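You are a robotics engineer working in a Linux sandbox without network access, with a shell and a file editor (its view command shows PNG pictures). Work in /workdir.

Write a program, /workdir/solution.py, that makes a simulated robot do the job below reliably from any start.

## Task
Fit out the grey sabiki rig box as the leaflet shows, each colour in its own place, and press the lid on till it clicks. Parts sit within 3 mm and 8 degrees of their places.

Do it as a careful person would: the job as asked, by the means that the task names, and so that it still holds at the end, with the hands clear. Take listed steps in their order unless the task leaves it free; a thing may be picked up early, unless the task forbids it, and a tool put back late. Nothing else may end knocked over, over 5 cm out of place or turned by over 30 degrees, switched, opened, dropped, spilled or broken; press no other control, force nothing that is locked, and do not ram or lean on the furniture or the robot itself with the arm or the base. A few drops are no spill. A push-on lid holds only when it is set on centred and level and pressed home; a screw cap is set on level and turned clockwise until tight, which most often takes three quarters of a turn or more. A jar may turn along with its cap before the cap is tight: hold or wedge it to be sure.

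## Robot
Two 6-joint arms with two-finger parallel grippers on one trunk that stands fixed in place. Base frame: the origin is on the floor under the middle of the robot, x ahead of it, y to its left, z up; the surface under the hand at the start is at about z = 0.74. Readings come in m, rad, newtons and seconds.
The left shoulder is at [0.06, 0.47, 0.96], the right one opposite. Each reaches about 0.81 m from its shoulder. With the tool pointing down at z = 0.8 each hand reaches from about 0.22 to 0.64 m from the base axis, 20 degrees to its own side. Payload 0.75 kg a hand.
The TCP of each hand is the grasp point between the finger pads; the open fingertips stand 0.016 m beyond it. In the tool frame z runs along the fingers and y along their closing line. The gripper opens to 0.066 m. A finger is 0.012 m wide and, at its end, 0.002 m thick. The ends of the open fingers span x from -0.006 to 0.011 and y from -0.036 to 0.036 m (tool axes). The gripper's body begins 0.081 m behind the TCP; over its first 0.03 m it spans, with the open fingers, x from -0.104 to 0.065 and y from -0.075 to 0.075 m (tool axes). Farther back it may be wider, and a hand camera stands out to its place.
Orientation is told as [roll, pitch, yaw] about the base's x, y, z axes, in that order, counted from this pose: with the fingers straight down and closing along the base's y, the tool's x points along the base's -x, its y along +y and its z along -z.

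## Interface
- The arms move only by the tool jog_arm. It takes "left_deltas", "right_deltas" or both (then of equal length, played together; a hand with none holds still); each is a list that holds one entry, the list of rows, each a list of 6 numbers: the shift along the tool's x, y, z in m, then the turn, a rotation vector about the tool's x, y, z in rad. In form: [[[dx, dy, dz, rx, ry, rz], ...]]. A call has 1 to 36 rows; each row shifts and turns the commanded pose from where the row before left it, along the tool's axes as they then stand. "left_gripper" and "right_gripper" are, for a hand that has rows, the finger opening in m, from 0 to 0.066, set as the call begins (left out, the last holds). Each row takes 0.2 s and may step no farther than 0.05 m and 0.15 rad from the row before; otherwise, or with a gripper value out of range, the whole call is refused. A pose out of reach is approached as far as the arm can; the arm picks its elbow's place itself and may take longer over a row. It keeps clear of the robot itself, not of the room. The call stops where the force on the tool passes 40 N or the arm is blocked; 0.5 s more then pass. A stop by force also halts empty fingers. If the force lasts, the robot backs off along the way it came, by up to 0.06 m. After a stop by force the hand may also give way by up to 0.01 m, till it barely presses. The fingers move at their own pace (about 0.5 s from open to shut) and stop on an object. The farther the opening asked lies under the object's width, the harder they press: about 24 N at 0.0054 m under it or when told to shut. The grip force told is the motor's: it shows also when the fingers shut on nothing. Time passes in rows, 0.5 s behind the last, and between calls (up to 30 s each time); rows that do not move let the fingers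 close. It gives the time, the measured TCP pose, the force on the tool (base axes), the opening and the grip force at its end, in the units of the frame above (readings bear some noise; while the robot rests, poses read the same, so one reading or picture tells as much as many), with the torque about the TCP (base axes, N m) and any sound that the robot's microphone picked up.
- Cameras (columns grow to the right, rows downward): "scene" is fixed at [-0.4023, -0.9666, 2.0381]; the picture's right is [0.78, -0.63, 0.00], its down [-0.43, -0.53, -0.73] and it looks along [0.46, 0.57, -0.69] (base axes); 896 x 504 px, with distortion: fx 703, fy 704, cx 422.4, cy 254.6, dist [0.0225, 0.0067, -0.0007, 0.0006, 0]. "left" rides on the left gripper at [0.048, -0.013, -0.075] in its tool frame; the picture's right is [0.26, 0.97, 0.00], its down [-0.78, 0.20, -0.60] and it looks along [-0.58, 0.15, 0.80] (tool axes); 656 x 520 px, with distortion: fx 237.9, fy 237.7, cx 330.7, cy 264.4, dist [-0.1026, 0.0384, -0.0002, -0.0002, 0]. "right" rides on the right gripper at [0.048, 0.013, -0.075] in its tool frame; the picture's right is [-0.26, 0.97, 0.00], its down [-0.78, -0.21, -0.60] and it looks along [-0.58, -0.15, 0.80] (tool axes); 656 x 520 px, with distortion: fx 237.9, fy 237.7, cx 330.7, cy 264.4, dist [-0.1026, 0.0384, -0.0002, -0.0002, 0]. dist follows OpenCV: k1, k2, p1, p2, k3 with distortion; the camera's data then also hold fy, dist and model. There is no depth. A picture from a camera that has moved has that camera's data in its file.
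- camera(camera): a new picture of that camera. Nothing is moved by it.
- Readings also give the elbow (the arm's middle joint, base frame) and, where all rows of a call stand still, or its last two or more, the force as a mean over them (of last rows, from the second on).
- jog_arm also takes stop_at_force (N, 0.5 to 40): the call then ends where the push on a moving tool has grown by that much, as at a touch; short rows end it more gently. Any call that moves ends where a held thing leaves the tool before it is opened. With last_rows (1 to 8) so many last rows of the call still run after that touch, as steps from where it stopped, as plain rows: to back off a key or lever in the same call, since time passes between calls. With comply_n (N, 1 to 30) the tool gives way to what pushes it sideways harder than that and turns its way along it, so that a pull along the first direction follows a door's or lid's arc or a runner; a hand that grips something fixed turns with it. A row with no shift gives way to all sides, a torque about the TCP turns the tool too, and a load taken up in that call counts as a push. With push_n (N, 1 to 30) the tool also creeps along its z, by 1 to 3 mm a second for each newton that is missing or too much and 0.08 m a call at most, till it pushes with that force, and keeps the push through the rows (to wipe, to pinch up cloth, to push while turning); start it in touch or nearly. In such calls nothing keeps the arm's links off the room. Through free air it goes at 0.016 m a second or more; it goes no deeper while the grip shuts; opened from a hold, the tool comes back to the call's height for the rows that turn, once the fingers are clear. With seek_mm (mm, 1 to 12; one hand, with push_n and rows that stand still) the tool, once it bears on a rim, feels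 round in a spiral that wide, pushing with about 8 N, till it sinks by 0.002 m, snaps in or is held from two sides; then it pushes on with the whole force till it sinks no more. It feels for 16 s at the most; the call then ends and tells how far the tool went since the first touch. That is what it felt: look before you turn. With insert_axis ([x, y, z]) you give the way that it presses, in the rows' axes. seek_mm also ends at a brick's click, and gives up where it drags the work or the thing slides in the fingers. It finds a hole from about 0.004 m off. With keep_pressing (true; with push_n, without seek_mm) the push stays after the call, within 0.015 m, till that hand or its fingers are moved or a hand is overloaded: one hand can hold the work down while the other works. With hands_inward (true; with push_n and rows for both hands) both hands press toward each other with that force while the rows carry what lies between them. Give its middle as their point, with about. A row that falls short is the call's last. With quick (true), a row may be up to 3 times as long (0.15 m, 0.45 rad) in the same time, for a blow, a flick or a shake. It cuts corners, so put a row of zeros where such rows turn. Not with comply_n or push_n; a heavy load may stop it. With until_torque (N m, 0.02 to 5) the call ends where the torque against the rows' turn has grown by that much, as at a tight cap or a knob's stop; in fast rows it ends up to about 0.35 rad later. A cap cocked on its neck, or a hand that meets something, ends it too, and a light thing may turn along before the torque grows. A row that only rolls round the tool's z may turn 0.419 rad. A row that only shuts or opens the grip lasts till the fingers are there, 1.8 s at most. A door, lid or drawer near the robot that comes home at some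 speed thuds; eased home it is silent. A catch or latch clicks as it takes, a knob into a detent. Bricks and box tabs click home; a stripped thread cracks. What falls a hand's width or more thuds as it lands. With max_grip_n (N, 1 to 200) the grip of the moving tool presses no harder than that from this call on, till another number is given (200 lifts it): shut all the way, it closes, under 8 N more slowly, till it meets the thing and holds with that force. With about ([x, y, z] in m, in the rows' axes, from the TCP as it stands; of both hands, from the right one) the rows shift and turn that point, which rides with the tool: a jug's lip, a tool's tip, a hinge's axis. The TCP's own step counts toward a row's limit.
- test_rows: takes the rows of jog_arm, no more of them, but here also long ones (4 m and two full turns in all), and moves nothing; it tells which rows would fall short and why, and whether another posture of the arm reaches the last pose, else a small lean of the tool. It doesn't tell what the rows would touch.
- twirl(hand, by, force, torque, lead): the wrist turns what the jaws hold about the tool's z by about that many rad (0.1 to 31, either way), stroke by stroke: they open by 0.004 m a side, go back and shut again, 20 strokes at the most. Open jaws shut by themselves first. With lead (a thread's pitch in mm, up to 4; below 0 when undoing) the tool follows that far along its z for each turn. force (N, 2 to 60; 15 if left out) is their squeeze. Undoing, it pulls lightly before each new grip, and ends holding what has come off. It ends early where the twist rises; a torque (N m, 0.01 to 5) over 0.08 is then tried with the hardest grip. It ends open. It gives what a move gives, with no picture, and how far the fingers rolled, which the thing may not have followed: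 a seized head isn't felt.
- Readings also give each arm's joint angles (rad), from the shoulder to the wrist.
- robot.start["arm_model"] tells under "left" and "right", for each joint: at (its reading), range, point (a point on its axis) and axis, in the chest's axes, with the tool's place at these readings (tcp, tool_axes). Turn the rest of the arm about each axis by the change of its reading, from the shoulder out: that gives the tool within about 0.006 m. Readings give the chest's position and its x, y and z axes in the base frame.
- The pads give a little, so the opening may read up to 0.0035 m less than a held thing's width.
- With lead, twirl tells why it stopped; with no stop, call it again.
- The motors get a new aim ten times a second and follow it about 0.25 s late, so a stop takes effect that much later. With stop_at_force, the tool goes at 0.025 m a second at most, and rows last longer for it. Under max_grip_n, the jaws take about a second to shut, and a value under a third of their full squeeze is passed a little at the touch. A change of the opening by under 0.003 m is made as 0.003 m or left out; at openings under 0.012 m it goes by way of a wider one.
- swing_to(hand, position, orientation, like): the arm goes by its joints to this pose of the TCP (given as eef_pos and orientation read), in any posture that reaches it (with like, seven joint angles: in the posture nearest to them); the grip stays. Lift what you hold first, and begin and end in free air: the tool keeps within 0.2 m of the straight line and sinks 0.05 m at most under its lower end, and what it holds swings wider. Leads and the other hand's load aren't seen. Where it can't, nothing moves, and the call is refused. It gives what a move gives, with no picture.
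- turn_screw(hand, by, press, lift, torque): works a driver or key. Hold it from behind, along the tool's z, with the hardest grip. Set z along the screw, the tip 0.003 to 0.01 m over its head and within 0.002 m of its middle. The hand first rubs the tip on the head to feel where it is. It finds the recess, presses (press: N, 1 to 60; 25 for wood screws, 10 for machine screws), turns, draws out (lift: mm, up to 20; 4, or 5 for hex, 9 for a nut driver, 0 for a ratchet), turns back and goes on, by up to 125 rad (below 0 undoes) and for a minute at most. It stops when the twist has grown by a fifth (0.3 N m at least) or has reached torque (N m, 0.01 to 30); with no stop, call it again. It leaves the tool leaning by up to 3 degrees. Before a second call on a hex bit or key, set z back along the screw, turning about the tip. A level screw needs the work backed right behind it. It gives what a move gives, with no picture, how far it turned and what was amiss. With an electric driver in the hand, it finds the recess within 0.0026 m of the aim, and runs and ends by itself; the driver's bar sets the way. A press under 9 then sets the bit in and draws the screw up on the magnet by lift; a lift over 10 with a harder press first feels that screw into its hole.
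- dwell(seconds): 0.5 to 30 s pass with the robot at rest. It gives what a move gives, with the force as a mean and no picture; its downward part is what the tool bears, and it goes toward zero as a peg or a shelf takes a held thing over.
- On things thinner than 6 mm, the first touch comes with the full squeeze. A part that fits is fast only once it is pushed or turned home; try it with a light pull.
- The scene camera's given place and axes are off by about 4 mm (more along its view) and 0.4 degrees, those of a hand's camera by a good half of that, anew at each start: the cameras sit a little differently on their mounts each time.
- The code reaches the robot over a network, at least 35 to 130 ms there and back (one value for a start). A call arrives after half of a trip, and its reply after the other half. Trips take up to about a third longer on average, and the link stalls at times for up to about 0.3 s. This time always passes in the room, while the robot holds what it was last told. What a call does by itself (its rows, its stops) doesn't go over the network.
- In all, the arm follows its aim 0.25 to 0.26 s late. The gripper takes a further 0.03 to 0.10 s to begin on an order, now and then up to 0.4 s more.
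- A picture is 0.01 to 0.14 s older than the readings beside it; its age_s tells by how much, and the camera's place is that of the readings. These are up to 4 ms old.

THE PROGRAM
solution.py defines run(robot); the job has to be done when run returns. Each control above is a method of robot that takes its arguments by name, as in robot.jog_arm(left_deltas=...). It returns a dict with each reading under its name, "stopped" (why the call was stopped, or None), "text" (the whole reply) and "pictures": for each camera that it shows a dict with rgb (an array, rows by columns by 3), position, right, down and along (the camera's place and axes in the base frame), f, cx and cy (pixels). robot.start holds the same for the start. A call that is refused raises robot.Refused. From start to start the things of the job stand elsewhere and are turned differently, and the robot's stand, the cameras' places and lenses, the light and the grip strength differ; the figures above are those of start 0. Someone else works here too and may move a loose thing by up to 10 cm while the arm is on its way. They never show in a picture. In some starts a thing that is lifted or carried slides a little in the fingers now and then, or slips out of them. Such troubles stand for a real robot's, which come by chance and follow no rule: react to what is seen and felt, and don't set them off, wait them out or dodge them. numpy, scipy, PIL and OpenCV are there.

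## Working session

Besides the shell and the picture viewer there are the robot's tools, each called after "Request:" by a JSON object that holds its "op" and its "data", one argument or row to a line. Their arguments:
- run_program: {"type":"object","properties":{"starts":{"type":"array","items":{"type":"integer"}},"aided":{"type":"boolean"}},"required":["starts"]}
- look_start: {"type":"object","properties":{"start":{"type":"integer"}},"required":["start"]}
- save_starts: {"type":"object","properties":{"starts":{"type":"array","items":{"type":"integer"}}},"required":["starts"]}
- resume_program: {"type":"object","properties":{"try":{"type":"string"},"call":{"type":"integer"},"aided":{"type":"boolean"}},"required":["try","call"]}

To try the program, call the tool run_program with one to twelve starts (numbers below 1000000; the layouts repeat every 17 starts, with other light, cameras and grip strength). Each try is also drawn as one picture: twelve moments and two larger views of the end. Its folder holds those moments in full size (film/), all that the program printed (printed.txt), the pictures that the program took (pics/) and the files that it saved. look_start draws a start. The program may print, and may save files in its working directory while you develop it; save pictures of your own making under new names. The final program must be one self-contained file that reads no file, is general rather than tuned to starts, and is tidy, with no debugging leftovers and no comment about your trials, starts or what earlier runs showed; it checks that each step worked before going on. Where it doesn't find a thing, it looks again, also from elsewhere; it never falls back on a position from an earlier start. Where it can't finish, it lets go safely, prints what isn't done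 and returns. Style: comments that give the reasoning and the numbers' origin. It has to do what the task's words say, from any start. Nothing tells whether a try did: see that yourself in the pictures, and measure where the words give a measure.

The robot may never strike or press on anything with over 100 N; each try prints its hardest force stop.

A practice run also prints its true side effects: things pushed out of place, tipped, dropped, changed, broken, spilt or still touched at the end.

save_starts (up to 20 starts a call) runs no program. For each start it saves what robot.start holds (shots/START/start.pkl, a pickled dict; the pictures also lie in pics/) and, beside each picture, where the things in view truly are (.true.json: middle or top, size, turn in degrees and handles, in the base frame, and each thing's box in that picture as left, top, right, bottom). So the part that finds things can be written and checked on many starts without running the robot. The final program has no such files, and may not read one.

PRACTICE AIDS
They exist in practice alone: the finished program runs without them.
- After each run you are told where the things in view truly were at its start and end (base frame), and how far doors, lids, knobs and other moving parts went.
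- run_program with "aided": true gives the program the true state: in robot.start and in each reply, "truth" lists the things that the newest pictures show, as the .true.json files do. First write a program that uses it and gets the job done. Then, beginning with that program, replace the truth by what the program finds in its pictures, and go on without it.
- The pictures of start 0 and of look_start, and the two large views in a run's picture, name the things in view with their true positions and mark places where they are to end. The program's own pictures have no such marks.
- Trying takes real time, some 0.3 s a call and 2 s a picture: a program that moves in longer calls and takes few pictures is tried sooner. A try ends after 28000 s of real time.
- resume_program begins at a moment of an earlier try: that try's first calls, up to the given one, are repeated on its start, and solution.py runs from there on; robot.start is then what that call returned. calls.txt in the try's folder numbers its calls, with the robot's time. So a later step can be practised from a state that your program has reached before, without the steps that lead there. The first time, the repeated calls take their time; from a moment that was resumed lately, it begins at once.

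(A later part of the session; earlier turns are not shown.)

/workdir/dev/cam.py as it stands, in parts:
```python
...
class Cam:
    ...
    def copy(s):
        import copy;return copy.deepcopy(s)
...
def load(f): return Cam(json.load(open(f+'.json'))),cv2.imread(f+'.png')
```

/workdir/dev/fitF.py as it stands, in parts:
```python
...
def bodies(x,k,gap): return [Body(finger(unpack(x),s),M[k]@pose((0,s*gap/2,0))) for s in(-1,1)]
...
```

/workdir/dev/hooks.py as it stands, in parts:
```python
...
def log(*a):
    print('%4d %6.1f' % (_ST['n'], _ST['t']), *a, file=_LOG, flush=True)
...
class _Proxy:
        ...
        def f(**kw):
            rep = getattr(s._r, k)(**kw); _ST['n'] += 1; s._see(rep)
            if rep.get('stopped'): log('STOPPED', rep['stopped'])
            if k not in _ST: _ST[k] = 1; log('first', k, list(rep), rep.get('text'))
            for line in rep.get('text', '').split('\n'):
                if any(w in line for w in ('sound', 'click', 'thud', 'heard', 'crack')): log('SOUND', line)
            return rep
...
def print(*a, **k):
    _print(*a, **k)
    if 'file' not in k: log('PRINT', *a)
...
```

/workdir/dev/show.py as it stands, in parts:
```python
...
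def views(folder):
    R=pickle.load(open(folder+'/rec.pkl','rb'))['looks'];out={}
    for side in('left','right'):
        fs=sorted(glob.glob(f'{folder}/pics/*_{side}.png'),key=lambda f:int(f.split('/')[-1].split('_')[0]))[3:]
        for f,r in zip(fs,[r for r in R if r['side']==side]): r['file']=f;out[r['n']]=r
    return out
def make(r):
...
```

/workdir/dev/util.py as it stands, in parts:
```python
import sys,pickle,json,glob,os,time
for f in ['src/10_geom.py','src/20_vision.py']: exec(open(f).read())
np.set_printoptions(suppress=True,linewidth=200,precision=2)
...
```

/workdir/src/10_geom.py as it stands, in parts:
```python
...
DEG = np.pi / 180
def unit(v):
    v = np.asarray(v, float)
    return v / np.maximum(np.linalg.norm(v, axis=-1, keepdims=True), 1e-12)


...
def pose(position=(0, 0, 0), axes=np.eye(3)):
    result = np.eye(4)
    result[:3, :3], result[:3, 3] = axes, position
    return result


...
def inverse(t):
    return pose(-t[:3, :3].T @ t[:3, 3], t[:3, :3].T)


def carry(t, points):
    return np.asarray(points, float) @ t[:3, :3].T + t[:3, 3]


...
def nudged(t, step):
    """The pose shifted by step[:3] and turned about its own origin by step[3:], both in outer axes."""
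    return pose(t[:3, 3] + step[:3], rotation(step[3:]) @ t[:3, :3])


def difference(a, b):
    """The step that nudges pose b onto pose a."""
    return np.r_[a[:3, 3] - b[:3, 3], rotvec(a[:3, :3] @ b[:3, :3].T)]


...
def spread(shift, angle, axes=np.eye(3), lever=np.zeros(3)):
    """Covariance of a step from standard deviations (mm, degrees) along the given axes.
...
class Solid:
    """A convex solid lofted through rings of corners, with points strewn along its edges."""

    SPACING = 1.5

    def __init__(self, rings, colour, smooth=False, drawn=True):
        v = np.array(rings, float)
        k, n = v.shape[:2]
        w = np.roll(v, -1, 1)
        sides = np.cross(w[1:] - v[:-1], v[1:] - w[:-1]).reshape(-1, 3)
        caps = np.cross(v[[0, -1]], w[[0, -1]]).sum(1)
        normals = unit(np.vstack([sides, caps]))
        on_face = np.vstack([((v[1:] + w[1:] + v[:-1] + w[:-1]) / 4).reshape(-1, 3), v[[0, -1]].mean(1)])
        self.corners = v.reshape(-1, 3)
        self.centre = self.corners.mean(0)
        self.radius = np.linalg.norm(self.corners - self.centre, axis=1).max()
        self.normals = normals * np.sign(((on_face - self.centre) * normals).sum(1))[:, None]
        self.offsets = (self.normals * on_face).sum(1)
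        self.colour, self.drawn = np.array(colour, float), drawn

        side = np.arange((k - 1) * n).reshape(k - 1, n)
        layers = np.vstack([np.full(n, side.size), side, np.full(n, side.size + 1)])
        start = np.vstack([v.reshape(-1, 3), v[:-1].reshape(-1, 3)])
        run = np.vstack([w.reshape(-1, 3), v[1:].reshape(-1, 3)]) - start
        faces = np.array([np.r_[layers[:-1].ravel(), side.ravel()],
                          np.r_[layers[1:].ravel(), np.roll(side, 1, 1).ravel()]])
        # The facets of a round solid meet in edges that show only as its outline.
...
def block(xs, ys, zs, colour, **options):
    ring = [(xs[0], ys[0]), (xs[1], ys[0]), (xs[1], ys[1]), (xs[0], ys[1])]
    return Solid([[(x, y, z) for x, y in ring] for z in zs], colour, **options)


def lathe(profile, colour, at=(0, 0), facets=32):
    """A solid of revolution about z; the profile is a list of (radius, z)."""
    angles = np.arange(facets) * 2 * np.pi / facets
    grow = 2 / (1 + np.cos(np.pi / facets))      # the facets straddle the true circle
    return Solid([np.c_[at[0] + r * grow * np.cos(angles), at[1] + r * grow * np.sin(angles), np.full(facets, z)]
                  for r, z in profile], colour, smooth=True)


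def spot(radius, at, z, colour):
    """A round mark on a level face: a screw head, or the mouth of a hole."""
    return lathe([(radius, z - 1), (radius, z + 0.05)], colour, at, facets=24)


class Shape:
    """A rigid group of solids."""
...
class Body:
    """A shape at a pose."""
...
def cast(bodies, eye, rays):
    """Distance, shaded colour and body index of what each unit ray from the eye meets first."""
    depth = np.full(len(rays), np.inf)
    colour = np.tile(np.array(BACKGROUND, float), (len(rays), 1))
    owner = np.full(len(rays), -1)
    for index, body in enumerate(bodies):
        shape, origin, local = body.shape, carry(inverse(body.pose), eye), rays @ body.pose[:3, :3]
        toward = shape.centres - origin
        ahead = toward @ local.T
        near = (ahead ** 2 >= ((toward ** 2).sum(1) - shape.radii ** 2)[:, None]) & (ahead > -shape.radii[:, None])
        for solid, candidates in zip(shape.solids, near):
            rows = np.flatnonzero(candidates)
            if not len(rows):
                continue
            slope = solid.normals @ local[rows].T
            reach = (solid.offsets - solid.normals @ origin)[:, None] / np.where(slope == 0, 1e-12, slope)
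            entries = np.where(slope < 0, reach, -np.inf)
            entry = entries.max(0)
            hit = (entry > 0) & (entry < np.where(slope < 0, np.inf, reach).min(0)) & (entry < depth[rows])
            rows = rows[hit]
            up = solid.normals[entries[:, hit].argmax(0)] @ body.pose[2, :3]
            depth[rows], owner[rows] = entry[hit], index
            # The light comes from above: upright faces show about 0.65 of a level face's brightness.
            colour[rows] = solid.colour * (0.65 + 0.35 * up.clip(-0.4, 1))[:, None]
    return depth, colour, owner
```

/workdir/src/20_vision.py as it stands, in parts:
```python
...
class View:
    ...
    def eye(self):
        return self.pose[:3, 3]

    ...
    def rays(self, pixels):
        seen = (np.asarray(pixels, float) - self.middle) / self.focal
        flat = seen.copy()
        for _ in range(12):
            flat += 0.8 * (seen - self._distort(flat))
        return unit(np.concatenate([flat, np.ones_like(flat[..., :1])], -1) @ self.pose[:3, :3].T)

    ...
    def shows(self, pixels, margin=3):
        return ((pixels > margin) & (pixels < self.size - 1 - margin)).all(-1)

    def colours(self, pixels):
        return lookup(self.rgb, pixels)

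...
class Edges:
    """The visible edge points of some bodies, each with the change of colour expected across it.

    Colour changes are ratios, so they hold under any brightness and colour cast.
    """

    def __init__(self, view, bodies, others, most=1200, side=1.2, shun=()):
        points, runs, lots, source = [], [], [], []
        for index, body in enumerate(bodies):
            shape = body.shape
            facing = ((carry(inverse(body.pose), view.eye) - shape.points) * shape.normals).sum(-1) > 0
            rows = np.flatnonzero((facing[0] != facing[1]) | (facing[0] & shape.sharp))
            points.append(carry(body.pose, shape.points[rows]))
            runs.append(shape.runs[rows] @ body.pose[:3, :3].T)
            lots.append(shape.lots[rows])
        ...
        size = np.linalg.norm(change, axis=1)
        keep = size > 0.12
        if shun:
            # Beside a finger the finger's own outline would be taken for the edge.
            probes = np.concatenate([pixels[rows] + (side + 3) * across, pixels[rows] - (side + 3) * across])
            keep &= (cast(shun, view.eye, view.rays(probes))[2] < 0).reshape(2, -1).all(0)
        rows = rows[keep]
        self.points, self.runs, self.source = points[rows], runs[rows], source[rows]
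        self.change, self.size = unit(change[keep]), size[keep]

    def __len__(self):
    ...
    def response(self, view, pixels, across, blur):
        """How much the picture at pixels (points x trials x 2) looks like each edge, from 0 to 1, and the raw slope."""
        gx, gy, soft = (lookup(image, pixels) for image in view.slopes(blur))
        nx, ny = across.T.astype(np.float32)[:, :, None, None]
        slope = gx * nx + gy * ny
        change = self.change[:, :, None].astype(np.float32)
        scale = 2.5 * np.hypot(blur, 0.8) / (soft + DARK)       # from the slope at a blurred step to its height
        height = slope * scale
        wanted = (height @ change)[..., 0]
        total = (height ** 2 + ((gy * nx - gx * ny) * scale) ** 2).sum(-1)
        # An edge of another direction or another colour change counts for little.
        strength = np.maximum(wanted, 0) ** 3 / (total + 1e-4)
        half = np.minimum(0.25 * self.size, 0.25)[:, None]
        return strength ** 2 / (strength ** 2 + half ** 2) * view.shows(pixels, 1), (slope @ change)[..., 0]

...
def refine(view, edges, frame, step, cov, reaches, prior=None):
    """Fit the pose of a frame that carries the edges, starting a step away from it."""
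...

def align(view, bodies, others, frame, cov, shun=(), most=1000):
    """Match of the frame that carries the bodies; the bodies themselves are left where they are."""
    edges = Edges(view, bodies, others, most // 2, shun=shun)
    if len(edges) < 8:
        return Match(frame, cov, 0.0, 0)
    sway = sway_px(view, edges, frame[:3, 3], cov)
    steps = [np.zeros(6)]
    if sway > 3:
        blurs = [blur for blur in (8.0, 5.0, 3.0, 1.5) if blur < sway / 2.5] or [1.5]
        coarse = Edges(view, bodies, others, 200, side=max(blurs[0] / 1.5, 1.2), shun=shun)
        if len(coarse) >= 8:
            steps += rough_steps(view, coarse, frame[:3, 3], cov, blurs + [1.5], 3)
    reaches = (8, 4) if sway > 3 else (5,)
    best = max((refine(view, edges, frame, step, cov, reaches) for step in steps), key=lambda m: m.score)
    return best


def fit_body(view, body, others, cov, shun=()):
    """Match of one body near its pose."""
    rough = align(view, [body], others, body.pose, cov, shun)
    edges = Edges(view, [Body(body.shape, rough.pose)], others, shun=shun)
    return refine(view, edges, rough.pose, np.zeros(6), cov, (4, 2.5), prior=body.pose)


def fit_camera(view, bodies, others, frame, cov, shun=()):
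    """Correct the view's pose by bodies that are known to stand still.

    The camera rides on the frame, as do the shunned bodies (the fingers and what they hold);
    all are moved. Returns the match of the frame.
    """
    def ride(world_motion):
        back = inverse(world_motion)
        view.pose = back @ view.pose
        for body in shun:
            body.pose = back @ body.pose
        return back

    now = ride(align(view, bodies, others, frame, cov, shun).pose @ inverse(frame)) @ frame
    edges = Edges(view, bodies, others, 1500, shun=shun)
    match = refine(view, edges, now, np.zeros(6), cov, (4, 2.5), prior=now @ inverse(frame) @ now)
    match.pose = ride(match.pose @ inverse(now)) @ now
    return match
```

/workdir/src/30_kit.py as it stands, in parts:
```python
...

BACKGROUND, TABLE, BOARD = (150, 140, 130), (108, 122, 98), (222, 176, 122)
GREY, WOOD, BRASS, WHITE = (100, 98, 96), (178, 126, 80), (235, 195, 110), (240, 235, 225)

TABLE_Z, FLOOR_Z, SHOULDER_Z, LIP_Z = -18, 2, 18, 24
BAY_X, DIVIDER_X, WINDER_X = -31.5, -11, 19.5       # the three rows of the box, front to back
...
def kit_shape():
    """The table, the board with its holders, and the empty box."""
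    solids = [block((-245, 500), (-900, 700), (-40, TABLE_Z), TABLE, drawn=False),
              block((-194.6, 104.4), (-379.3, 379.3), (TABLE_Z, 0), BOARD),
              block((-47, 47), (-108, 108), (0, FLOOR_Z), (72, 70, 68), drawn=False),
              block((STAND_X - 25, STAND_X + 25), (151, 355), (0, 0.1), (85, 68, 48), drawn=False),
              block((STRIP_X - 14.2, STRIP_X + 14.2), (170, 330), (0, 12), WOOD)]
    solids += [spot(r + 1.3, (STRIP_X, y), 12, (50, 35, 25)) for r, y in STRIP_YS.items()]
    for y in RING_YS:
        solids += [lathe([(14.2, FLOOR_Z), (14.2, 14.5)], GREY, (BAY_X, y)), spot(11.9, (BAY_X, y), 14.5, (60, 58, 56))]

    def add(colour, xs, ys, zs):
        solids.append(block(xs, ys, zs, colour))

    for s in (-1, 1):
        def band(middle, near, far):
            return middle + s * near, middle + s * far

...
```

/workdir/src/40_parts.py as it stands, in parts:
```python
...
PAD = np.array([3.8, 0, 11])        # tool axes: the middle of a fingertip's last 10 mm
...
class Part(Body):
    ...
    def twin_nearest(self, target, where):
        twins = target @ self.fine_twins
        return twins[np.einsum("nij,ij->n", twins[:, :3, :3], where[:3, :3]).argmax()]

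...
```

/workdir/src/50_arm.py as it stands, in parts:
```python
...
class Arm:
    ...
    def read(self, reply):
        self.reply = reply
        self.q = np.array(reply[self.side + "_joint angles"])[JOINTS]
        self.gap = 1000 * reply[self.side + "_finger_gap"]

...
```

View /workdir/tmp/a.png

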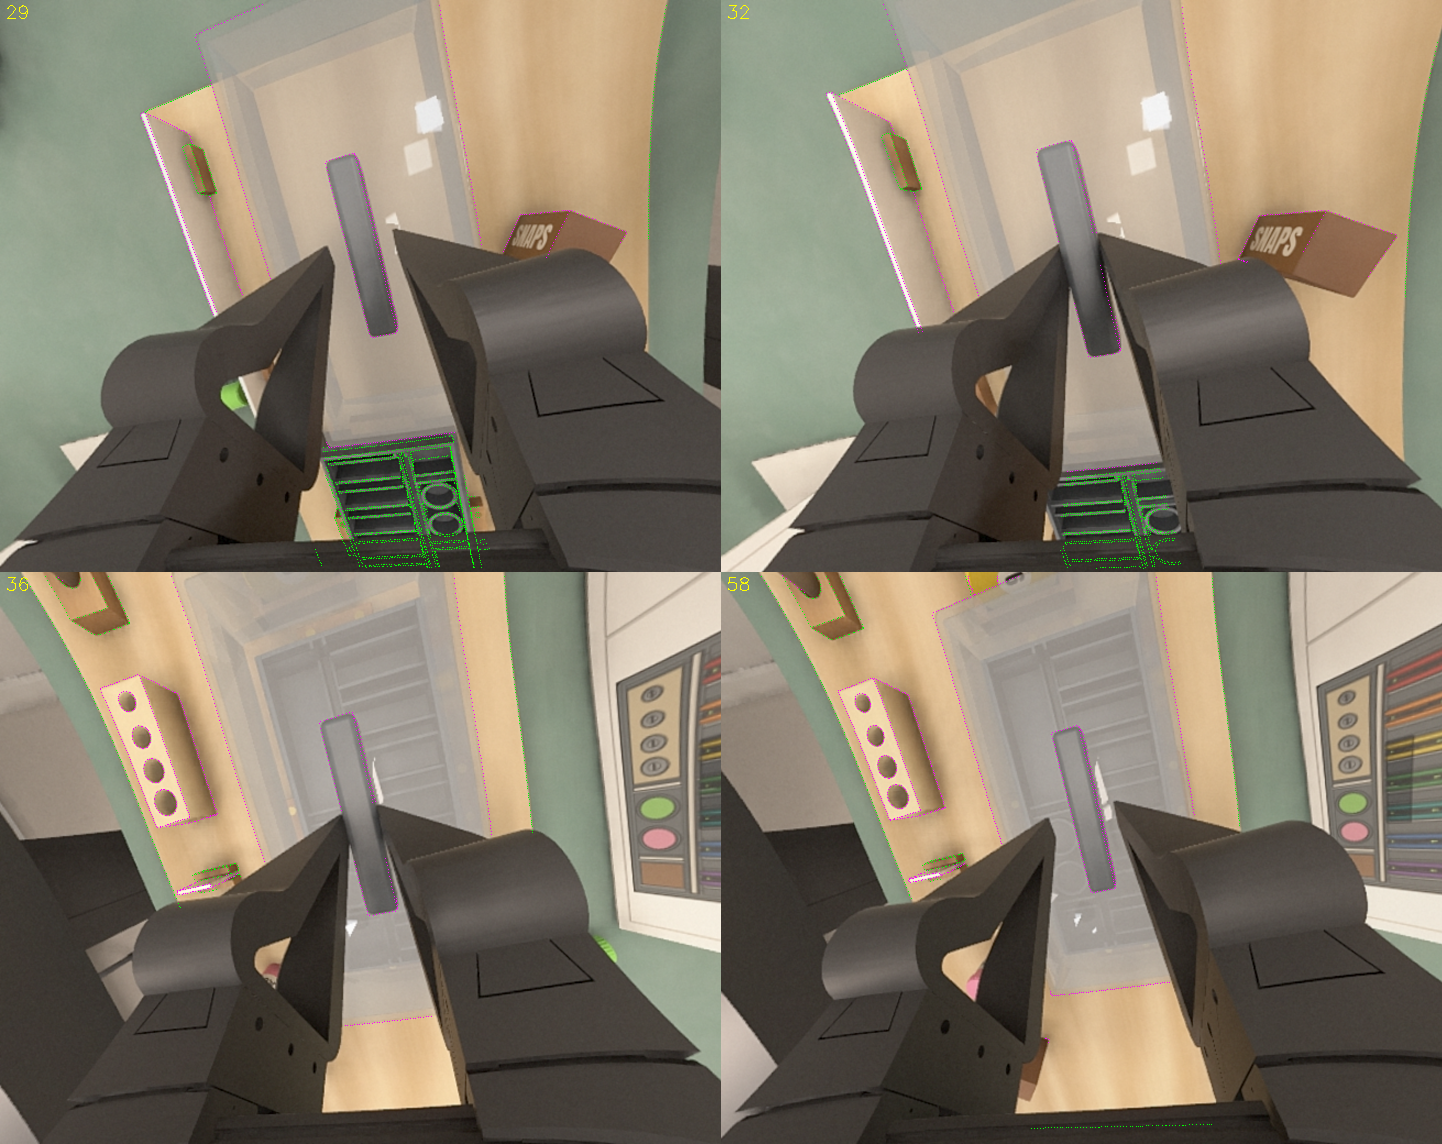

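```bash
cd /workdir; python3 dev/show.py 009 4 27,32,35,41,43,45 2 190,140,440,400; cp tmp/a.png tmp/b.png; python3 dev/show.py 009 4 27,32,35,41,43,45 2 190,140,440,400 plain
```

```text
(no output)
```

View /workdir/tmp/b.png

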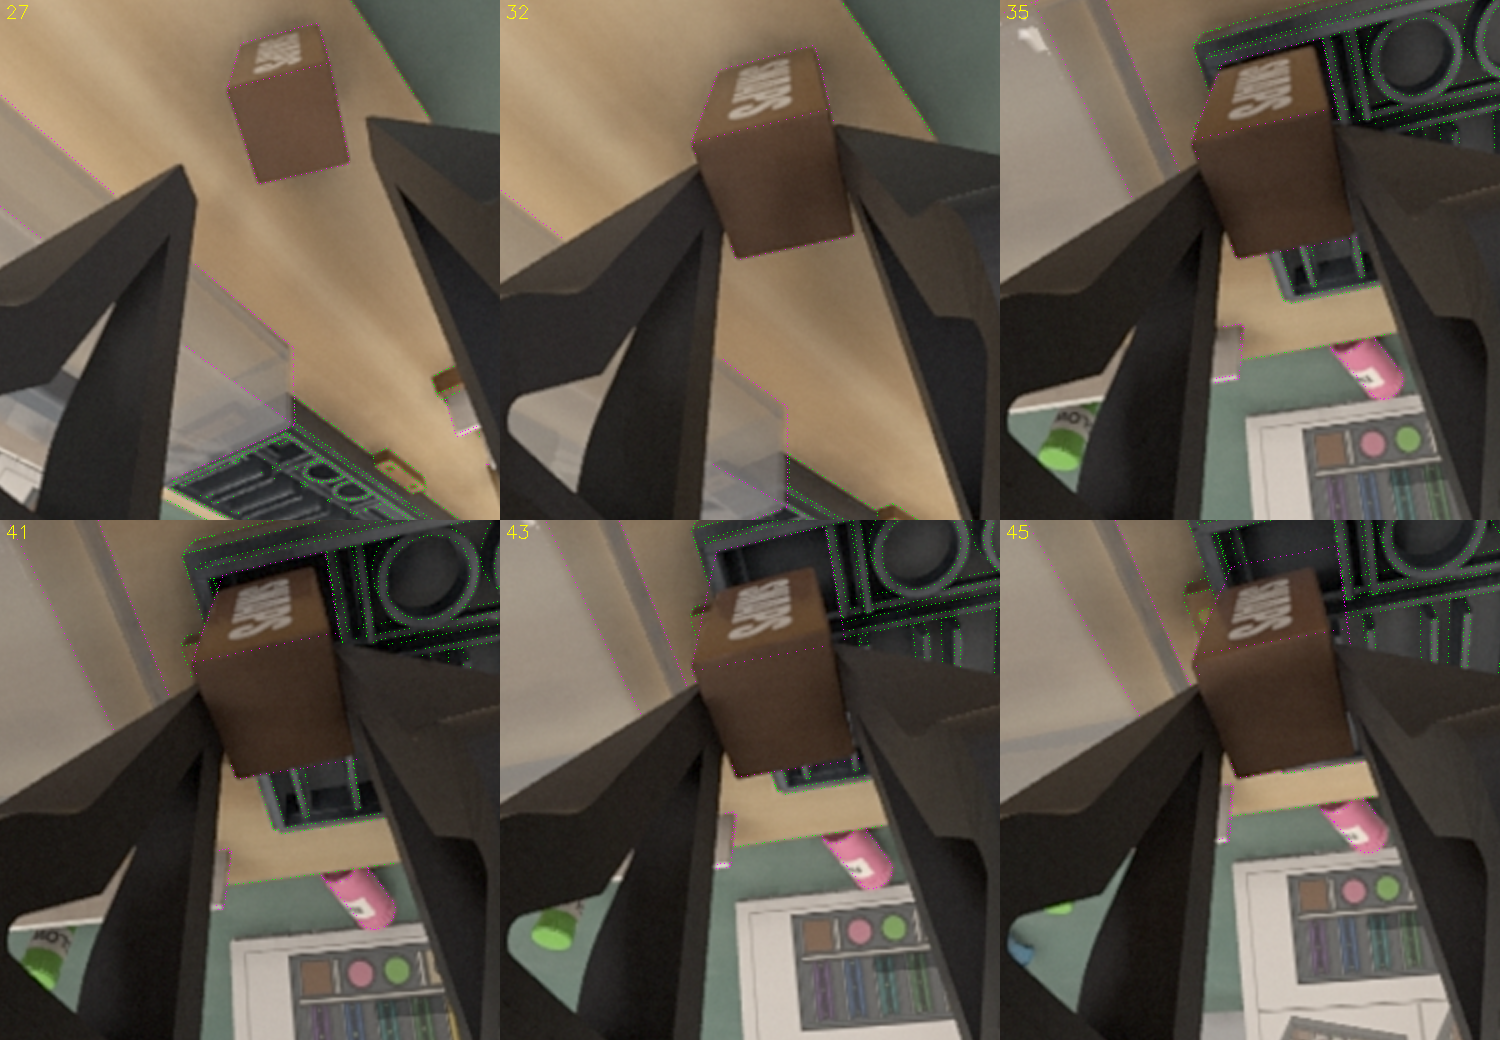

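```bash
cd /workdir; cat > tmp/shade.py <<'E'
import sys;sys.argv=sys.argv[:1]
exec(open('dev/show.py').read())
import collections
acc=collections.defaultdict(list)
px=np.stack(np.meshgrid(np.arange(2,656,3),np.arange(2,400,3)),-1);sh=px.shape[:2];px=px.reshape(-1,2)
for st in (13,2,4,6,0,14,15,16):
    V=views(f'runs/009_start{st}');ns=list(V);ns=ns[:7][2::2]+ns[7::max(1,len(ns)//9)]
    for n in ns:
        v=make(V[n]);bodies=[];names=[]
        for b,nm in [(v.fix[0],'kit')]+[(p,p.name) for p in v.parts if p.pose is not None]+[(f,'finger') for f in v.fingers]+[(e,'easel') for e in v.fix[1:]]:
            for i,s in enumerate(b.shape.solids):
                s2=copy.copy(s);s2.drawn=True;bodies.append(Body(Shape([s2]),b.pose))
                top=s.corners[:,2].max()
                names.append((nm,tuple(s.colour.astype(int).tolist()),int(top) if nm=='kit' else 0, v.load is b))
        d,col,own=cast(bodies,v.eye,v.rays(px));seen=v.colours(px)
        base=np.array([b.shape.solids[0].colour for b in bodies]+[np.ones(3)])[own];f=(col.sum(1)/(base.sum(1)+1e-9)).round(1)
        key=(own*20+f*10).reshape(sh).astype(np.float32);ok=(cv2.erode(key,np.ones((2,2)))==cv2.dilate(key,np.ones((2,2)))).ravel()
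        bd=(col==BOARD).all(1)
        if bd.sum()<200: continue
        gain=np.percentile(seen[bd]/col[bd],60,axis=0);close=v.rec['tool'][2,3]<110
        g=collections.defaultdict(list)
        for i in np.flatnonzero(ok&(own>=0)): g[names[own[i]]+('top' if f[i]>.9 else 'side',close)].append(seen[i]/gain)
        for k,x in g.items():
            if len(x)>=4 and k[0] not in('finger',): acc[k].append(np.median(x,0))
for k in sorted(acc):
    x=np.array(acc[k])
    if len(x)>=2: print(k[0][:14],k[1],k[2],'HELD'*k[3],k[4],'near' if k[5] else 'far',len(x),np.median(x,0).round().astype(int),'lum sd %.2f'%np.log(x.sum(1)).std())
E
python3 tmp/shade.py
```

```text
10 mm sinker (105, 98, 95) 0  side near 3 [82 68 54] lum sd 0.07
14 mm sinker (105, 98, 95) 0  side far 2 [82 60 40] lum sd 0.04
14 mm sinker (105, 98, 95) 0  side near 3 [79 60 39] lum sd 0.08
16 mm sinker (105, 98, 95) 0  side near 3 [70 60 39] lum sd 0.07
16 mm sinker (105, 98, 95) 0 HELD side near 5 [74 61 47] lum sd 0.06
16 mm sinker (105, 98, 95) 0 HELD top near 5 [59 53 42] lum sd 0.13
blue winder (40, 85, 165) 0  side far 3 [34 43 61] lum sd 0.07
blue winder (40, 85, 165) 0  side near 21 [34 41 62] lum sd 0.37
blue winder (40, 85, 165) 0  top near 18 [ 75 106 167] lum sd 0.19
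blue winder (185, 180, 160) 0  side near 7 [189 203 185] lum sd 0.33
blue winder (185, 180, 160) 0  top near 9 [165 162 157] lum sd 0.19
blue winder (215, 200, 180) 0  side far 3 [78 64 51] lum sd 0.15
blue winder (215, 200, 180) 0  side near 8 [114  95  83] lum sd 0.55
easel (250, 240, 225) 0  side far 18 [254 227 176] lum sd 0.17
easel (250, 240, 225) 0  side near 53 [214 196 177] lum sd 0.30
green bead tub (130, 205, 70) 0  side near 7 [ 82 107  33] lum sd 0.15
green bead tub (130, 205, 70) 0  top near 2 [154 226  89] lum sd 0.02
green winder (50, 135, 65) 0  side far 3 [39 62 31] lum sd 0.11
green winder (50, 135, 65) 0  side near 9 [34 60 28] lum sd 0.24
green winder (50, 135, 65) 0  top near 8 [ 71 126  65] lum sd 0.39
green winder (50, 135, 65) 0 HELD side near 3 [60 98 51] lum sd 0.04
green winder (50, 135, 65) 0 HELD top near 3 [ 62 103  54] lum sd 0.00
green winder (185, 180, 160) 0  side near 8 [131 139 109] lum sd 0.35
green winder (185, 180, 160) 0  top near 8 [148 160 126] lum sd 0.42
green winder (185, 180, 160) 0 HELD side near 3 [109 107  78] lum sd 0.03
green winder (185, 180, 160) 0 HELD top near 3 [115 122  93] lum sd 0.00
green winder (215, 200, 180) 0  side near 5 [96 86 75] lum sd 0.37
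kit (60, 58, 56) 14  top far 9 [57 55 50] lum sd 0.17
kit (60, 58, 56) 14  top near 52 [45 45 44] lum sd 0.45
kit (72, 70, 68) 2  top far 11 [93 89 82] lum sd 0.18
kit (72, 70, 68) 2  top near 60 [77 73 71] lum sd 0.26
kit (85, 68, 48) 0  top near 5 [24 16  8] lum sd 0.88
kit (100, 98, 96) 10  side near 29 [37 39 40] lum sd 0.27
kit (100, 98, 96) 10  top near 15 [104  98  93] lum sd 0.34
kit (100, 98, 96) 14  side far 5 [29 31 29] lum sd 0.44
kit (100, 98, 96) 14  side near 41 [19 21 22] lum sd 0.46
kit (100, 98, 96) 14  top near 29 [95 92 89] lum sd 0.24
kit (100, 98, 96) 16  side far 7 [51 49 45] lum sd 0.17
kit (100, 98, 96) 16  side near 46 [29 30 30] lum sd 0.27
kit (100, 98, 96) 16  top near 30 [73 70 68] lum sd 0.29
kit (100, 98, 96) 18  side far 11 [73 65 50] lum sd 0.34
kit (100, 98, 96) 18  side near 65 [54 45 39] lum sd 0.51
kit (100, 98, 96) 18  top near 53 [86 83 79] lum sd 0.23
kit (100, 98, 96) 20  side far 9 [39 37 35] lum sd 0.21
kit (100, 98, 96) 20  side near 62 [30 31 31] lum sd 0.22
kit (100, 98, 96) 20  top near 37 [89 87 83] lum sd 0.22
kit (100, 98, 96) 24  side far 2 [52 50 46] lum sd 0.24
kit (100, 98, 96) 24  side near 62 [46 46 45] lum sd 0.26
kit (100, 98, 96) 24  top far 2 [143 118  93] lum sd 0.05
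kit (100, 98, 96) 24  top near 55 [112 111 109] lum sd 0.16
kit (108, 122, 98) -18  top far 18 [132 142 109] lum sd 0.07
kit (108, 122, 98) -18  top near 73 [122 137 115] lum sd 0.13
kit (178, 126, 80) 9  side far 3 [92 56 26] lum sd 0.08
kit (178, 126, 80) 9  side near 31 [75 46 22] lum sd 0.30
kit (178, 126, 80) 9  top far 11 [168 114  67] lum sd 0.13
kit (178, 126, 80) 9  top near 59 [169 116  72] lum sd 0.23
kit (178, 126, 80) 12  side far 18 [110  68  34] lum sd 0.10
kit (178, 126, 80) 12  side near 55 [87 55 29] lum sd 0.17
kit (178, 126, 80) 12  top far 18 [146 100  65] lum sd 0.15
kit (178, 126, 80) 12  top near 46 [150 104  65] lum sd 0.20
kit (178, 126, 80) 13  side far 2 [98 60 30] lum sd 0.07
kit (178, 126, 80) 13  side near 38 [80 53 27] lum sd 0.32
kit (178, 126, 80) 13  top far 3 [147 101  62] lum sd 0.04
kit (178, 126, 80) 13  top near 39 [167 114  68] lum sd 0.21
kit (178, 126, 80) 14  side far 3 [76 48 25] lum sd 0.07
kit (178, 126, 80) 14  side near 40 [73 46 24] lum sd 0.37
kit (178, 126, 80) 14  top near 28 [141  95  59] lum sd 0.49
kit (222, 176, 122) 0  top far 18 [216 172 118] lum sd 0.01
kit (222, 176, 122) 0  top near 73 [216 170 117] lum sd 0.02
kit (235, 195, 110) 9  top near 50 [196 154  80] lum sd 0.26
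lid (95, 90, 88) 0  side near 24 [105  99  92] lum sd 0.29
lid (95, 90, 88) 0  top near 20 [141 137 130] lum sd 0.21
lid (95, 90, 88) 0 HELD top near 4 [106 102  96] lum sd 0.01
lid (190, 165, 140) 0  side near 40 [185 154 114] lum sd 0.23
lid (190, 165, 140) 0  top near 33 [202 176 151] lum sd 0.10
lid (190, 165, 140) 0 HELD top near 4 [155 143 130] lum sd 0.01
long divider (240, 235, 225) 0  side far 16 [197 160 125] lum sd 0.04
long divider (240, 235, 225) 0  side near 32 [173 150 125] lum sd 0.18
long divider (240, 235, 225) 0  top near 9 [248 238 214] lum sd 0.11
long divider (240, 235, 225) 0 HELD side near 5 [168 147 126] lum sd 0.04
long divider (240, 235, 225) 0 HELD top near 5 [100  87  73] lum sd 0.02
orange winder (185, 180, 160) 0  side near 5 [129  92  68] lum sd 0.29
orange winder (185, 180, 160) 0  top near 5 [144 114  86] lum sd 0.31
orange winder (215, 200, 180) 0  side near 4 [65 55 47] lum sd 0.42
orange winder (235, 115, 40) 0  side far 2 [122  58  23] lum sd 0.01
orange winder (235, 115, 40) 0  side near 5 [89 45 23] lum sd 0.28
orange winder (235, 115, 40) 0  top near 5 [187  91  35] lum sd 0.27
pink bead tube (240, 130, 155) 0  side near 13 [162  78  87] lum sd 0.21
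pink bead tube (240, 130, 155) 0  top near 23 [243 162 179] lum sd 0.59
purple winder (115, 65, 160) 0  side far 3 [56 32 55] lum sd 0.13
purple winder (115, 65, 160) 0  side near 14 [66 41 74] lum sd 0.41
purple winder (115, 65, 160) 0  top far 2 [123  83 135] lum sd 0.02
purple winder (115, 65, 160) 0  top near 7 [ 92  57 108] lum sd 0.49
purple winder (115, 65, 160) 0 HELD side near 5 [ 94  61 101] lum sd 0.10
purple winder (115, 65, 160) 0 HELD top near 5 [ 97  61 109] lum sd 0.36
purple winder (185, 180, 160) 0  side near 7 [104  91  79] lum sd 0.24
purple winder (185, 180, 160) 0  top near 7 [114 100 104] lum sd 0.43
purple winder (185, 180, 160) 0 HELD side near 5 [137 123 104] lum sd 0.15
purple winder (185, 180, 160) 0 HELD top near 5 [134 120 121] lum sd 0.36
purple winder (215, 200, 180) 0  side near 7 [205 183 164] lum sd 0.66
red winder (185, 180, 160) 0  side near 4 [122  98  82] lum sd 0.19
red winder (185, 180, 160) 0  top near 5 [128 102  86] lum sd 0.29
red winder (185, 180, 160) 0 HELD side near 4 [173 142 127] lum sd 0.02
red winder (185, 180, 160) 0 HELD top near 4 [103  83  76] lum sd 0.07
red winder (190, 45, 40) 0  side far 3 [90 24 19] lum sd 0.11
red winder (190, 45, 40) 0  side near 12 [92 27 23] lum sd 0.43
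red winder (190, 45, 40) 0  top near 7 [185  53  43] lum sd 0.28
red winder (190, 45, 40) 0 HELD side near 4 [200  57  51] lum sd 0.00
red winder (190, 45, 40) 0 HELD top near 4 [83 24 21] lum sd 0.01
red winder (215, 200, 180) 0  side far 3 [105  86  73] lum sd 0.14
red winder (215, 200, 180) 0  side near 4 [56 43 40] lum sd 0.26
short divider (240, 235, 225) 0  side far 10 [170 140 109] lum sd 0.29
short divider (240, 235, 225) 0  side near 35 [147 118  92] lum sd 0.22
short divider (240, 235, 225) 0  top far 2 [239 203 153] lum sd 0.03
short divider (240, 235, 225) 0  top near 20 [263 249 223] lum sd 0.15
short divider (240, 235, 225) 0 HELD side near 8 [166 147 127] lum sd 0.11
short divider (240, 235, 225) 0 HELD top near 8 [73 65 58] lum sd 0.19
sinker rack (70, 55, 35) 0  top far 2 [106  82  54] lum sd 0.01
sinker rack (70, 55, 35) 0  top near 24 [90 75 53] lum sd 0.52
sinker rack (70, 55, 35) 0 HELD top near 6 [88 68 45] lum sd 0.27
sinker rack (225, 198, 140) 0  side far 2 [141 104  64] lum sd 0.01
sinker rack (225, 198, 140) 0  side near 24 [146 113  73] lum sd 0.09
sinker rack (225, 198, 140) 0  top far 2 [249 216 157] lum sd 0.00
sinker rack (225, 198, 140) 0  top near 24 [213 181 135] lum sd 0.13
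sinker rack (225, 198, 140) 0 HELD top near 6 [195 166 122] lum sd 0.13
snap carton (135, 85, 60) 0  side near 17 [97 62 35] lum sd 0.18
snap carton (135, 85, 60) 0  top near 15 [128  83  55] lum sd 0.25
snap carton (135, 85, 60) 0 HELD side near 7 [88 57 40] lum sd 0.14
snap carton (135, 85, 60) 0 HELD top near 7 [63 42 28] lum sd 0.04
teal winder (25, 130, 130) 0  side near 5 [27 50 46] lum sd 0.20
teal winder (25, 130, 130) 0  top near 5 [ 50 115 108] lum sd 0.14
teal winder (185, 180, 160) 0  side near 4 [112 108  88] lum sd 0.06
teal winder (185, 180, 160) 0  top near 4 [138 140 118] lum sd 0.07
teal winder (215, 200, 180) 0  side near 4 [72 62 53] lum sd 0.18
yellow winder (185, 180, 160) 0  side near 11 [205 179 121] lum sd 0.41
yellow winder (185, 180, 160) 0  top near 9 [201 177 128] lum sd 0.18
yellow winder (215, 200, 180) 0  side far 4 [123 109  90] lum sd 0.20
yellow winder (215, 200, 180) 0  side near 31 [134 119 104] lum sd 0.27
yellow winder (225, 190, 45) 0  side far 4 [173 129  26] lum sd 0.03
yellow winder (225, 190, 45) 0  side near 38 [141 103  23] lum sd 0.34
yellow winder (225, 190, 45) 0  top far 2 [262 213  81] lum sd 0.01
yellow winder (225, 190, 45) 0  top near 20 [265 223  73] lum sd 0.23
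```

```bash
cd /workdir; python3 - <<'E'
p='src/10_geom.py';s=open(p).read()
s=s.replace('''    """A convex solid lofted through rings of corners, with points strewn along its edges."""
''','''    """A convex solid lofted through rings of corners, with points strewn along its edges.

    The light comes from above: 'shade' is the share of a level face's brightness that an upright one shows.
    """
''')
s=s.replace("def __init__(self, rings, colour, smooth=False, drawn=True):","def __init__(self, rings, colour, smooth=False, drawn=True, shade=0.65):")
s=s.replace("self.colour, self.drawn = np.array(colour, float), drawn","self.colour, self.drawn, self.shade = np.array(colour, float), drawn, shade")
s=s.replace("def lathe(profile, colour, at=(0, 0), facets=32):","def lathe(profile, colour, at=(0, 0), facets=32, **options):")
s=s.replace("for r, z in profile], colour, smooth=True)","for r, z in profile], colour, smooth=True, **options)")
s=s.replace('''            # The light comes from above: upright faces show about 0.65 of a level face's brightness.
            colour[rows] = solid.colour * (0.65 + 0.35 * up.clip(-0.4, 1))[:, None]''','''            colour[rows] = solid.colour * (solid.shade + (1 - solid.shade) * up.clip(-0.2, 1))[:, None]''')
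open(p,'w').write(s)
p='src/30_kit.py';s=open(p).read()
s=s.replace("TABLE_Z, FLOOR_Z, SHOULDER_Z, LIP_Z = -18, 2, 18, 24","TABLE_Z, FLOOR_Z, SHOULDER_Z, LIP_Z = -18, 4, 18, 24")
s=s.replace("(108, 122, 98), (222, 176, 122)","(122, 137, 112), (218, 172, 118)")
s=s.replace("GREY, WOOD, BRASS, WHITE = (100, 98, 96), (178, 126, 80), (235, 195, 110)","GREY, WOOD, BRASS, WHITE = (98, 96, 93), (165, 114, 70), (215, 175, 95)")
s=s.replace("(0, 0.1), (85, 68, 48), drawn=False)","(0, 0.1), (55, 42, 28), drawn=False)")
s=s.replace("(170, 330), (0, 12), WOOD)]","(170, 330), (0, 12), WOOD, shade=0.55)]")
s=s.replace("""        solids += [lathe([(14.2, FLOOR_Z), (14.2, 14.5)], GREY, (BAY_X, y)), spot(11.9, (BAY_X, y), 14.5, (60, 58, 56))]""",
"""        solids += [lathe([(14.2, FLOOR_Z), (14.2, 14.5)], GREY, (BAY_X, y), shade=0.25),
                   spot(11.9, (BAY_X, y), 14.5, (45, 45, 44))]""")
s=s.replace("solids.append(block(xs, ys, zs, colour))","solids.append(block(xs, ys, zs, colour, shade=0.35 if colour == GREY else 0.5))")
s=s.replace("(72, 70, 68), drawn=False)","(62, 60, 58), drawn=False)")
open(p,'w').write(s)
p='src/20_vision.py';s=open(p).read()
s=s.replace('''    Colour changes are ratios, so they hold under any brightness and colour cast.
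    """

    def __init__(self, view, bodies, others, most=1200, side=1.2, shun=()):''','''    Colour changes are ratios, so they hold under any brightness and colour cast. With 'shadow',
    either side may also lie in a shadow that deep (a logarithm), such as the hand casts on a part.
    """

    def __init__(self, view, bodies, others, most=1200, side=1.2, shun=(), shadow=0.0):''')
s=s.replace('''        self.change, self.size = unit(change[keep]), size[keep]
''','''        self.size = size[keep]
        changes = [unit(change[keep])] + [0.88 * unit(change[keep] + s * shadow) for s in (-1, 1) if shadow]
        self.changes = np.stack(changes, -1).astype(np.float32)
''')
s=s.replace('''        change = self.change[:, :, None].astype(np.float32)
''','')
s=s.replace("wanted = (height @ change)[..., 0]","wanted = (height @ self.changes).max(-1)")
s=s.replace("(slope @ change)[..., 0]","(slope @ self.changes).max(-1)")
s=s.replace('''def align(view, bodies, others, frame, cov, shun=(), most=1000):''','''def align(view, bodies, others, frame, cov, **options):''')
s=s.replace("edges = Edges(view, bodies, others, most // 2, shun=shun)","edges = Edges(view, bodies, others, 500, **options)")
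s=s.replace("side=max(blurs[0] / 1.5, 1.2), shun=shun)","side=max(blurs[0] / 1.5, 1.2), **options)")
s=s.replace('''    best = max((refine(view, edges, frame, step, cov, reaches) for step in steps), key=lambda m: m.score)
    return best''','''    return max((refine(view, edges, frame, step, cov, reaches) for step in steps), key=lambda m: m.score)''')
s=s.replace('''def fit_body(view, body, others, cov, shun=()):
    """Match of one body near its pose."""
    rough = align(view, [body], others, body.pose, cov, shun)
    edges = Edges(view, [Body(body.shape, rough.pose)], others, shun=shun)''','''def fit_body(view, body, others, cov, shun=(), shadow=0.6):
    """Match of one body near its pose."""
    rough = align(view, [body], others, body.pose, cov, shun=shun, shadow=shadow)
    edges = Edges(view, [Body(body.shape, rough.pose)], others, shun=shun, shadow=shadow)''')
s=s.replace("align(view, bodies, others, frame, cov, shun).pose","align(view, bodies, others, frame, cov, shun=shun).pose")
open(p,'w').write(s)
E
cat > tmp/loadtest.py <<'E'
import sys;A=sys.argv[1:];sys.argv=sys.argv[:1]
exec(open('dev/show.py').read())
SETS={'rack':(13,range(41,72)),'sinker':(13,range(88,119)),'short':(2,range(36,150)),'carton':(4,range(35,56)),'winder':(14,range(36,88)),'winder2':(6,range(30,70)),'long':(15,range(30,90)),'lid':(16,range(36,55))}
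for nm,(st,rg) in SETS.items():
    V=views(f'runs/009_start{st}');ns=[n for n in rg if n in V and V[n]['load']];ns=[n for n in ns if V[n]['load']==V[ns[0]]['load']];ref=V[ns[0]]['in_hand'];ns=ns[::max(1,len(ns)//5)][:6]
    if nm=='carton': ref=inverse(V[32]['tool'])@dict(V[32]['parts'])['snap carton']
    vs=[make(V[n]) for n in ns]
    for shadow in map(float,A):
        out=[];t0=time.time();rng=np.random.default_rng(0)
        for v in vs:
            tool=v.rec['tool'];oth=v.fix+[p for p in v.parts if p.pose is not None and p is not v.load]
            def f(ih,sh,an):
                b=Body(v.load.shape,tool@ih);m=fit_body(v,b,oth,spread(sh,an,tool,b.pose[:3,3]-carry(tool,PAD)),v.fingers,shadow);P=v.load.twin_nearest(m.pose,tool@ref)
                return m.score,difference(inverse(tool)@P,ref)
            N=((0.6,0.3,0.6),(0.7,1.5,0.7));W=((4,0.4,4),(1,8,1));off=pose(PAD)@nudged(np.eye(4),np.r_[rng.choice([-3,3]),0,-6,0,rng.choice([-.08,.08]),0])@pose(-PAD)@ref
            out.append([f(ref,*N),f(ref,*W),f(off,*N),f(off,*W)])
        S=np.array([[o[0] for o in r] for r in out]);Dv=np.array([[o[1] for o in r] for r in out])*np.r_[1,1,1,[1/DEG]*3]
        print(nm,shadow,'scores N',S[:,0].round(2),'W',S[:,1].round(2),'offN %.2f offW'%S[:,2].mean(),S[:,3].round(2),'%.2fs'%((time.time()-t0)/len(vs)/4))
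        print('    N mean',Dv[:,0].mean(0).round(1),'sd',Dv[:,0].std(0).round(1),'| W mean',Dv[:,1].mean(0).round(1),'sd',Dv[:,1].std(0).round(1),'| offW err',np.linalg.norm((Dv[:,3]-np.median(Dv[:,1],0))[:,:3],axis=1).round(1))
E
python3 tmp/loadtest.py 0 0.6
```

```text
rack 0.0 scores N [0.79 0.8  0.81 0.81 0.81 0.81] W [0.79 0.8  0.81 0.81 0.81 0.81] offN 0.32 offW [0.79 0.8  0.81 0.81 0.81 0.81] 0.14s
    N mean [ 0.1 -0.  -0.1  0.   0.1 -0. ] sd [0.  0.  0.  0.1 0.1 0. ] | W mean [ 0.1 -0.  -0.1  0.1  0.1 -0. ] sd [0.  0.  0.  0.1 0.1 0. ] | offW err [0.1 0.1 0.  0.  0.  0.1]
rack 0.6 scores N [0.79 0.8  0.81 0.81 0.81 0.81] W [0.79 0.8  0.81 0.81 0.81 0.81] offN 0.32 offW [0.79 0.8  0.81 0.81 0.81 0.81] 0.16s
    N mean [ 0.1 -0.  -0.1  0.   0.1 -0. ] sd [0.  0.  0.  0.1 0.1 0. ] | W mean [ 0.1 -0.  -0.1  0.1  0.1 -0. ] sd [0.  0.  0.  0.1 0.1 0. ] | offW err [0.1 0.1 0.  0.  0.  0.1]
sinker 0.0 scores N [0.53 0.47 0.48 0.54 0.5  0.48] W [0.52 0.48 0.47 0.54 0.52 0.49] offN 0.35 offW [0.61 0.47 0.47 0.43 0.49 0.43] 0.07s
    N mean [ 0.   0.   0.1 -0.3 -0.   0.1] sd [0.2 0.1 0.1 0.2 0.3 0. ] | W mean [ 0.1 -0.  -0.1 -0.4 -0.3  0.1] sd [0.6 0.1 1.  0.3 0.8 0.1] | offW err [1.7 1.5 0.3 5.2 2.9 2.4]
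sinker 0.6 scores N [0.6  0.61 0.59 0.64 0.6  0.62] W [0.64 0.62 0.52 0.64 0.6  0.62] offN 0.42 offW [0.61 0.64 0.49 0.6  0.46 0.49] 0.09s
    N mean [ 0.5  0.1  0.1 -0.1 -1.8  0. ] sd [0.  0.  0.1 0.2 0.5 0. ] | W mean [ 0.4 -0.   0.1 -0.4  0.7  0.1] sd [0.8 0.2 1.8 0.5 3.9 0.1] | offW err [1.  0.4 3.1 4.4 4.4 1.4]
short 0.0 scores N [0.87 0.88 0.88 0.88 0.88 0.85] W [0.87 0.89 0.86 0.86 0.88 0.85] offN 0.66 offW [0.87 0.86 0.88 0.88 0.87 0.85] 0.04s
    N mean [-0.   0.   0.1 -0.1 -0.  -0. ] sd [0.1 0.1 0.  0.4 0.1 0.1] | W mean [-0.2  0.1  0.3 -0.1  0.1  0. ] sd [0.2 0.1 0.2 0.4 0.2 0.1] | offW err [0.9 1.  0.4 2.5 6.1 0.4]
short 0.6 scores N [0.9  0.92 0.9  0.9  0.9  0.87] W [0.91 0.93 0.92 0.91 0.91 0.88] offN 0.67 offW [0.9  0.91 0.9  0.9  0.88 0.65] 0.06s
    N mean [-0.1  0.1  0.  -0.   0.4 -0. ] sd [0.1 0.1 0.  0.4 0.1 0.1] | W mean [-0.3  0.1  0.5  0.   0.6  0. ] sd [0.1 0.1 0.1 0.4 0.1 0.1] | offW err [0.7 0.8 0.3 2.5 6.5 4.1]
carton 0.0 scores N [0.21 0.16 0.23 0.37 0.25 0.42] W [0.22 0.33 0.23 0.37 0.26 0.42] offN 0.19 offW [0.33 0.21 0.37 0.39 0.18 0.42] 0.06s
    N mean [-0.3 -0.2  0.2  0.1 -0.6 -0.3] sd [0.2 0.1 0.1 0.2 0.8 0.1] | W mean [-0.3 -0.3  0.5  0.   0.1 -0.2] sd [0.7 0.1 0.3 0.3 2.7 0.3] | offW err [1.1 7.  5.7 0.2 5.8 0.3]
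carton 0.6 scores N [0.66 0.56 0.49 0.53 0.46 0.55] W [0.66 0.56 0.51 0.53 0.48 0.56] offN 0.35 offW [0.65 0.55 0.46 0.53 0.43 0.55] 0.07s
    N mean [-0.5 -0.3  0.4  0.3 -0.5 -0.3] sd [0.1 0.1 0.2 0.1 0.6 0.1] | W mean [-0.7 -0.4  0.7  0.2 -0.6 -0.2] sd [0.2 0.1 0.3 0.1 0.7 0.2] | offW err [1.5 4.7 3.5 0.7 3.6 0.5]
winder 0.0 scores N [0.57 0.62 0.6  0.61 0.6 ] W [0.59 0.61 0.6  0.58 0.59] offN 0.51 offW [0.57 0.62 0.58 0.57 0.58] 0.09s
    N mean [ 0.1 -0.   0.1  0.3  0.  -0.3] sd [0.2 0.5 0.3 1.1 0.2 0.4] | W mean [ 0.1 -0.   0.3  0.3 -0.1 -0.3] sd [0.2 0.5 0.9 1.  0.2 0.4] | offW err [1.9 0.4 0.4 0.5 0.2]
winder 0.6 scores N [0.61 0.63 0.66 0.64 0.64] W [0.65 0.65 0.66 0.65 0.63] offN 0.57 offW [0.63 0.69 0.66 0.67 0.58] 0.10s
    N mean [ 0.2  0.2  0.1 -0.1  0.1 -0.5] sd [0.1 0.6 0.4 1.3 0.2 0.4] | W mean [ 0.3 -0.2 -0.2  0.5  0.2 -0.3] sd [0.2 0.5 0.7 1.  0.3 0.4] | offW err [1.6 0.3 0.5 0.6 1.5]
winder2 0.0 scores N [0.6  0.58 0.64 0.59 0.58] W [0.59 0.59 0.61 0.58 0.57] offN 0.50 offW [0.49 0.58 0.6  0.58 0.57] 0.12s
    N mean [-0.1 -0.   0.   0.  -0.  -0.1] sd [0.2 0.  0.1 0.1 0.1 0.2] | W mean [-0.  -0.   0.1  0.1 -0.  -0.1] sd [0.3 0.1 0.1 0.2 0.2 0.2] | offW err [1.  0.1 0.3 0.2 0.7]
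winder2 0.6 scores N [0.72 0.71 0.71 0.73 0.71] W [0.73 0.71 0.71 0.73 0.71] offN 0.65 offW [0.72 0.72 0.71 0.73 0.71] 0.17s
    N mean [-0.2  0.  -0.2 -0.2  0.1 -0.1] sd [0.1 0.  0.1 0.1 0.2 0.1] | W mean [-0.1  0.  -0.2 -0.2 -0.1 -0.1] sd [0.2 0.  0.1 0.1 0.1 0.2] | offW err [0.3 0.1 0.2 0.1 0.5]
long 0.0 scores N [0.79 0.8  0.79 0.8  0.79 0.79] W [0.79 0.8  0.79 0.8  0.8  0.79] offN 0.70 offW [0.79 0.8  0.79 0.8  0.8  0.79] 0.12s
    N mean [ 0.1 -0.  -0.  -0.1  0.1  0.1] sd [0.1 0.1 0.1 0.  0.1 0. ] | W mean [-0.1  0.  -0.4 -0.  -0.1  0.1] sd [0.2 0.1 0.4 0.1 0.2 0. ] | offW err [0.7 1.3 2.5 1.9 1.  0.3]
long 0.6 scores N [0.87 0.87 0.86 0.87 0.87 0.86] W [0.88 0.88 0.87 0.87 0.87 0.87] offN 0.73 offW [0.87 0.88 0.86 0.87 0.87 0.86] 0.16s
    N mean [ 0.6 -0.2  0.7 -0.2  0.7  0.3] sd [0.1 0.1 0.1 0.  0.1 0. ] | W mean [ 1.3 -0.5  2.2 -0.3  1.4  0.5] sd [0.2 0.1 0.3 0.1 0.2 0. ] | offW err [0.9 0.6 1.1 0.8 0.8 0.3]
lid 0.0 scores N [0.42 0.38 0.41 0.4  0.4 ] W [0.43 0.38 0.41 0.41 0.4 ] offN 0.33 offW [0.43 0.38 0.41 0.41 0.4 ] 0.17s
    N mean [-0.2  0.   0.3 -0.1 -0.1 -0. ] sd [0.1 0.  0.  0.1 0.1 0. ] | W mean [-0.2  0.   0.3 -0.1 -0.1 -0. ] sd [0.1 0.  0.  0.1 0.1 0. ] | offW err [0.2 0.1 0.  0.  0. ]
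lid 0.6 scores N [0.63 0.64 0.63 0.64 0.64] W [0.63 0.64 0.63 0.64 0.64] offN 0.47 offW [0.63 0.64 0.64 0.64 0.64] 0.22s
    N mean [-0.1 -0.   0.1  0.  -0.1  0. ] sd [0.  0.1 0.  0.1 0.1 0. ] | W mean [-0.1 -0.   0.1  0.  -0.1  0. ] sd [0.  0.1 0.  0.1 0.1 0. ] | offW err [0.2 0.1 0.  0.  0. ]
```

```bash
cd /workdir; python3 dev/show.py 009 13 80,82,85,88,118,124 3.4 235,120,380,320 plain; cp tmp/a.png tmp/b.png;python3 dev/show.py 009 13 80,82,85,88,118,124 3.4 235,120,380,320
```

```text
(no output)
```

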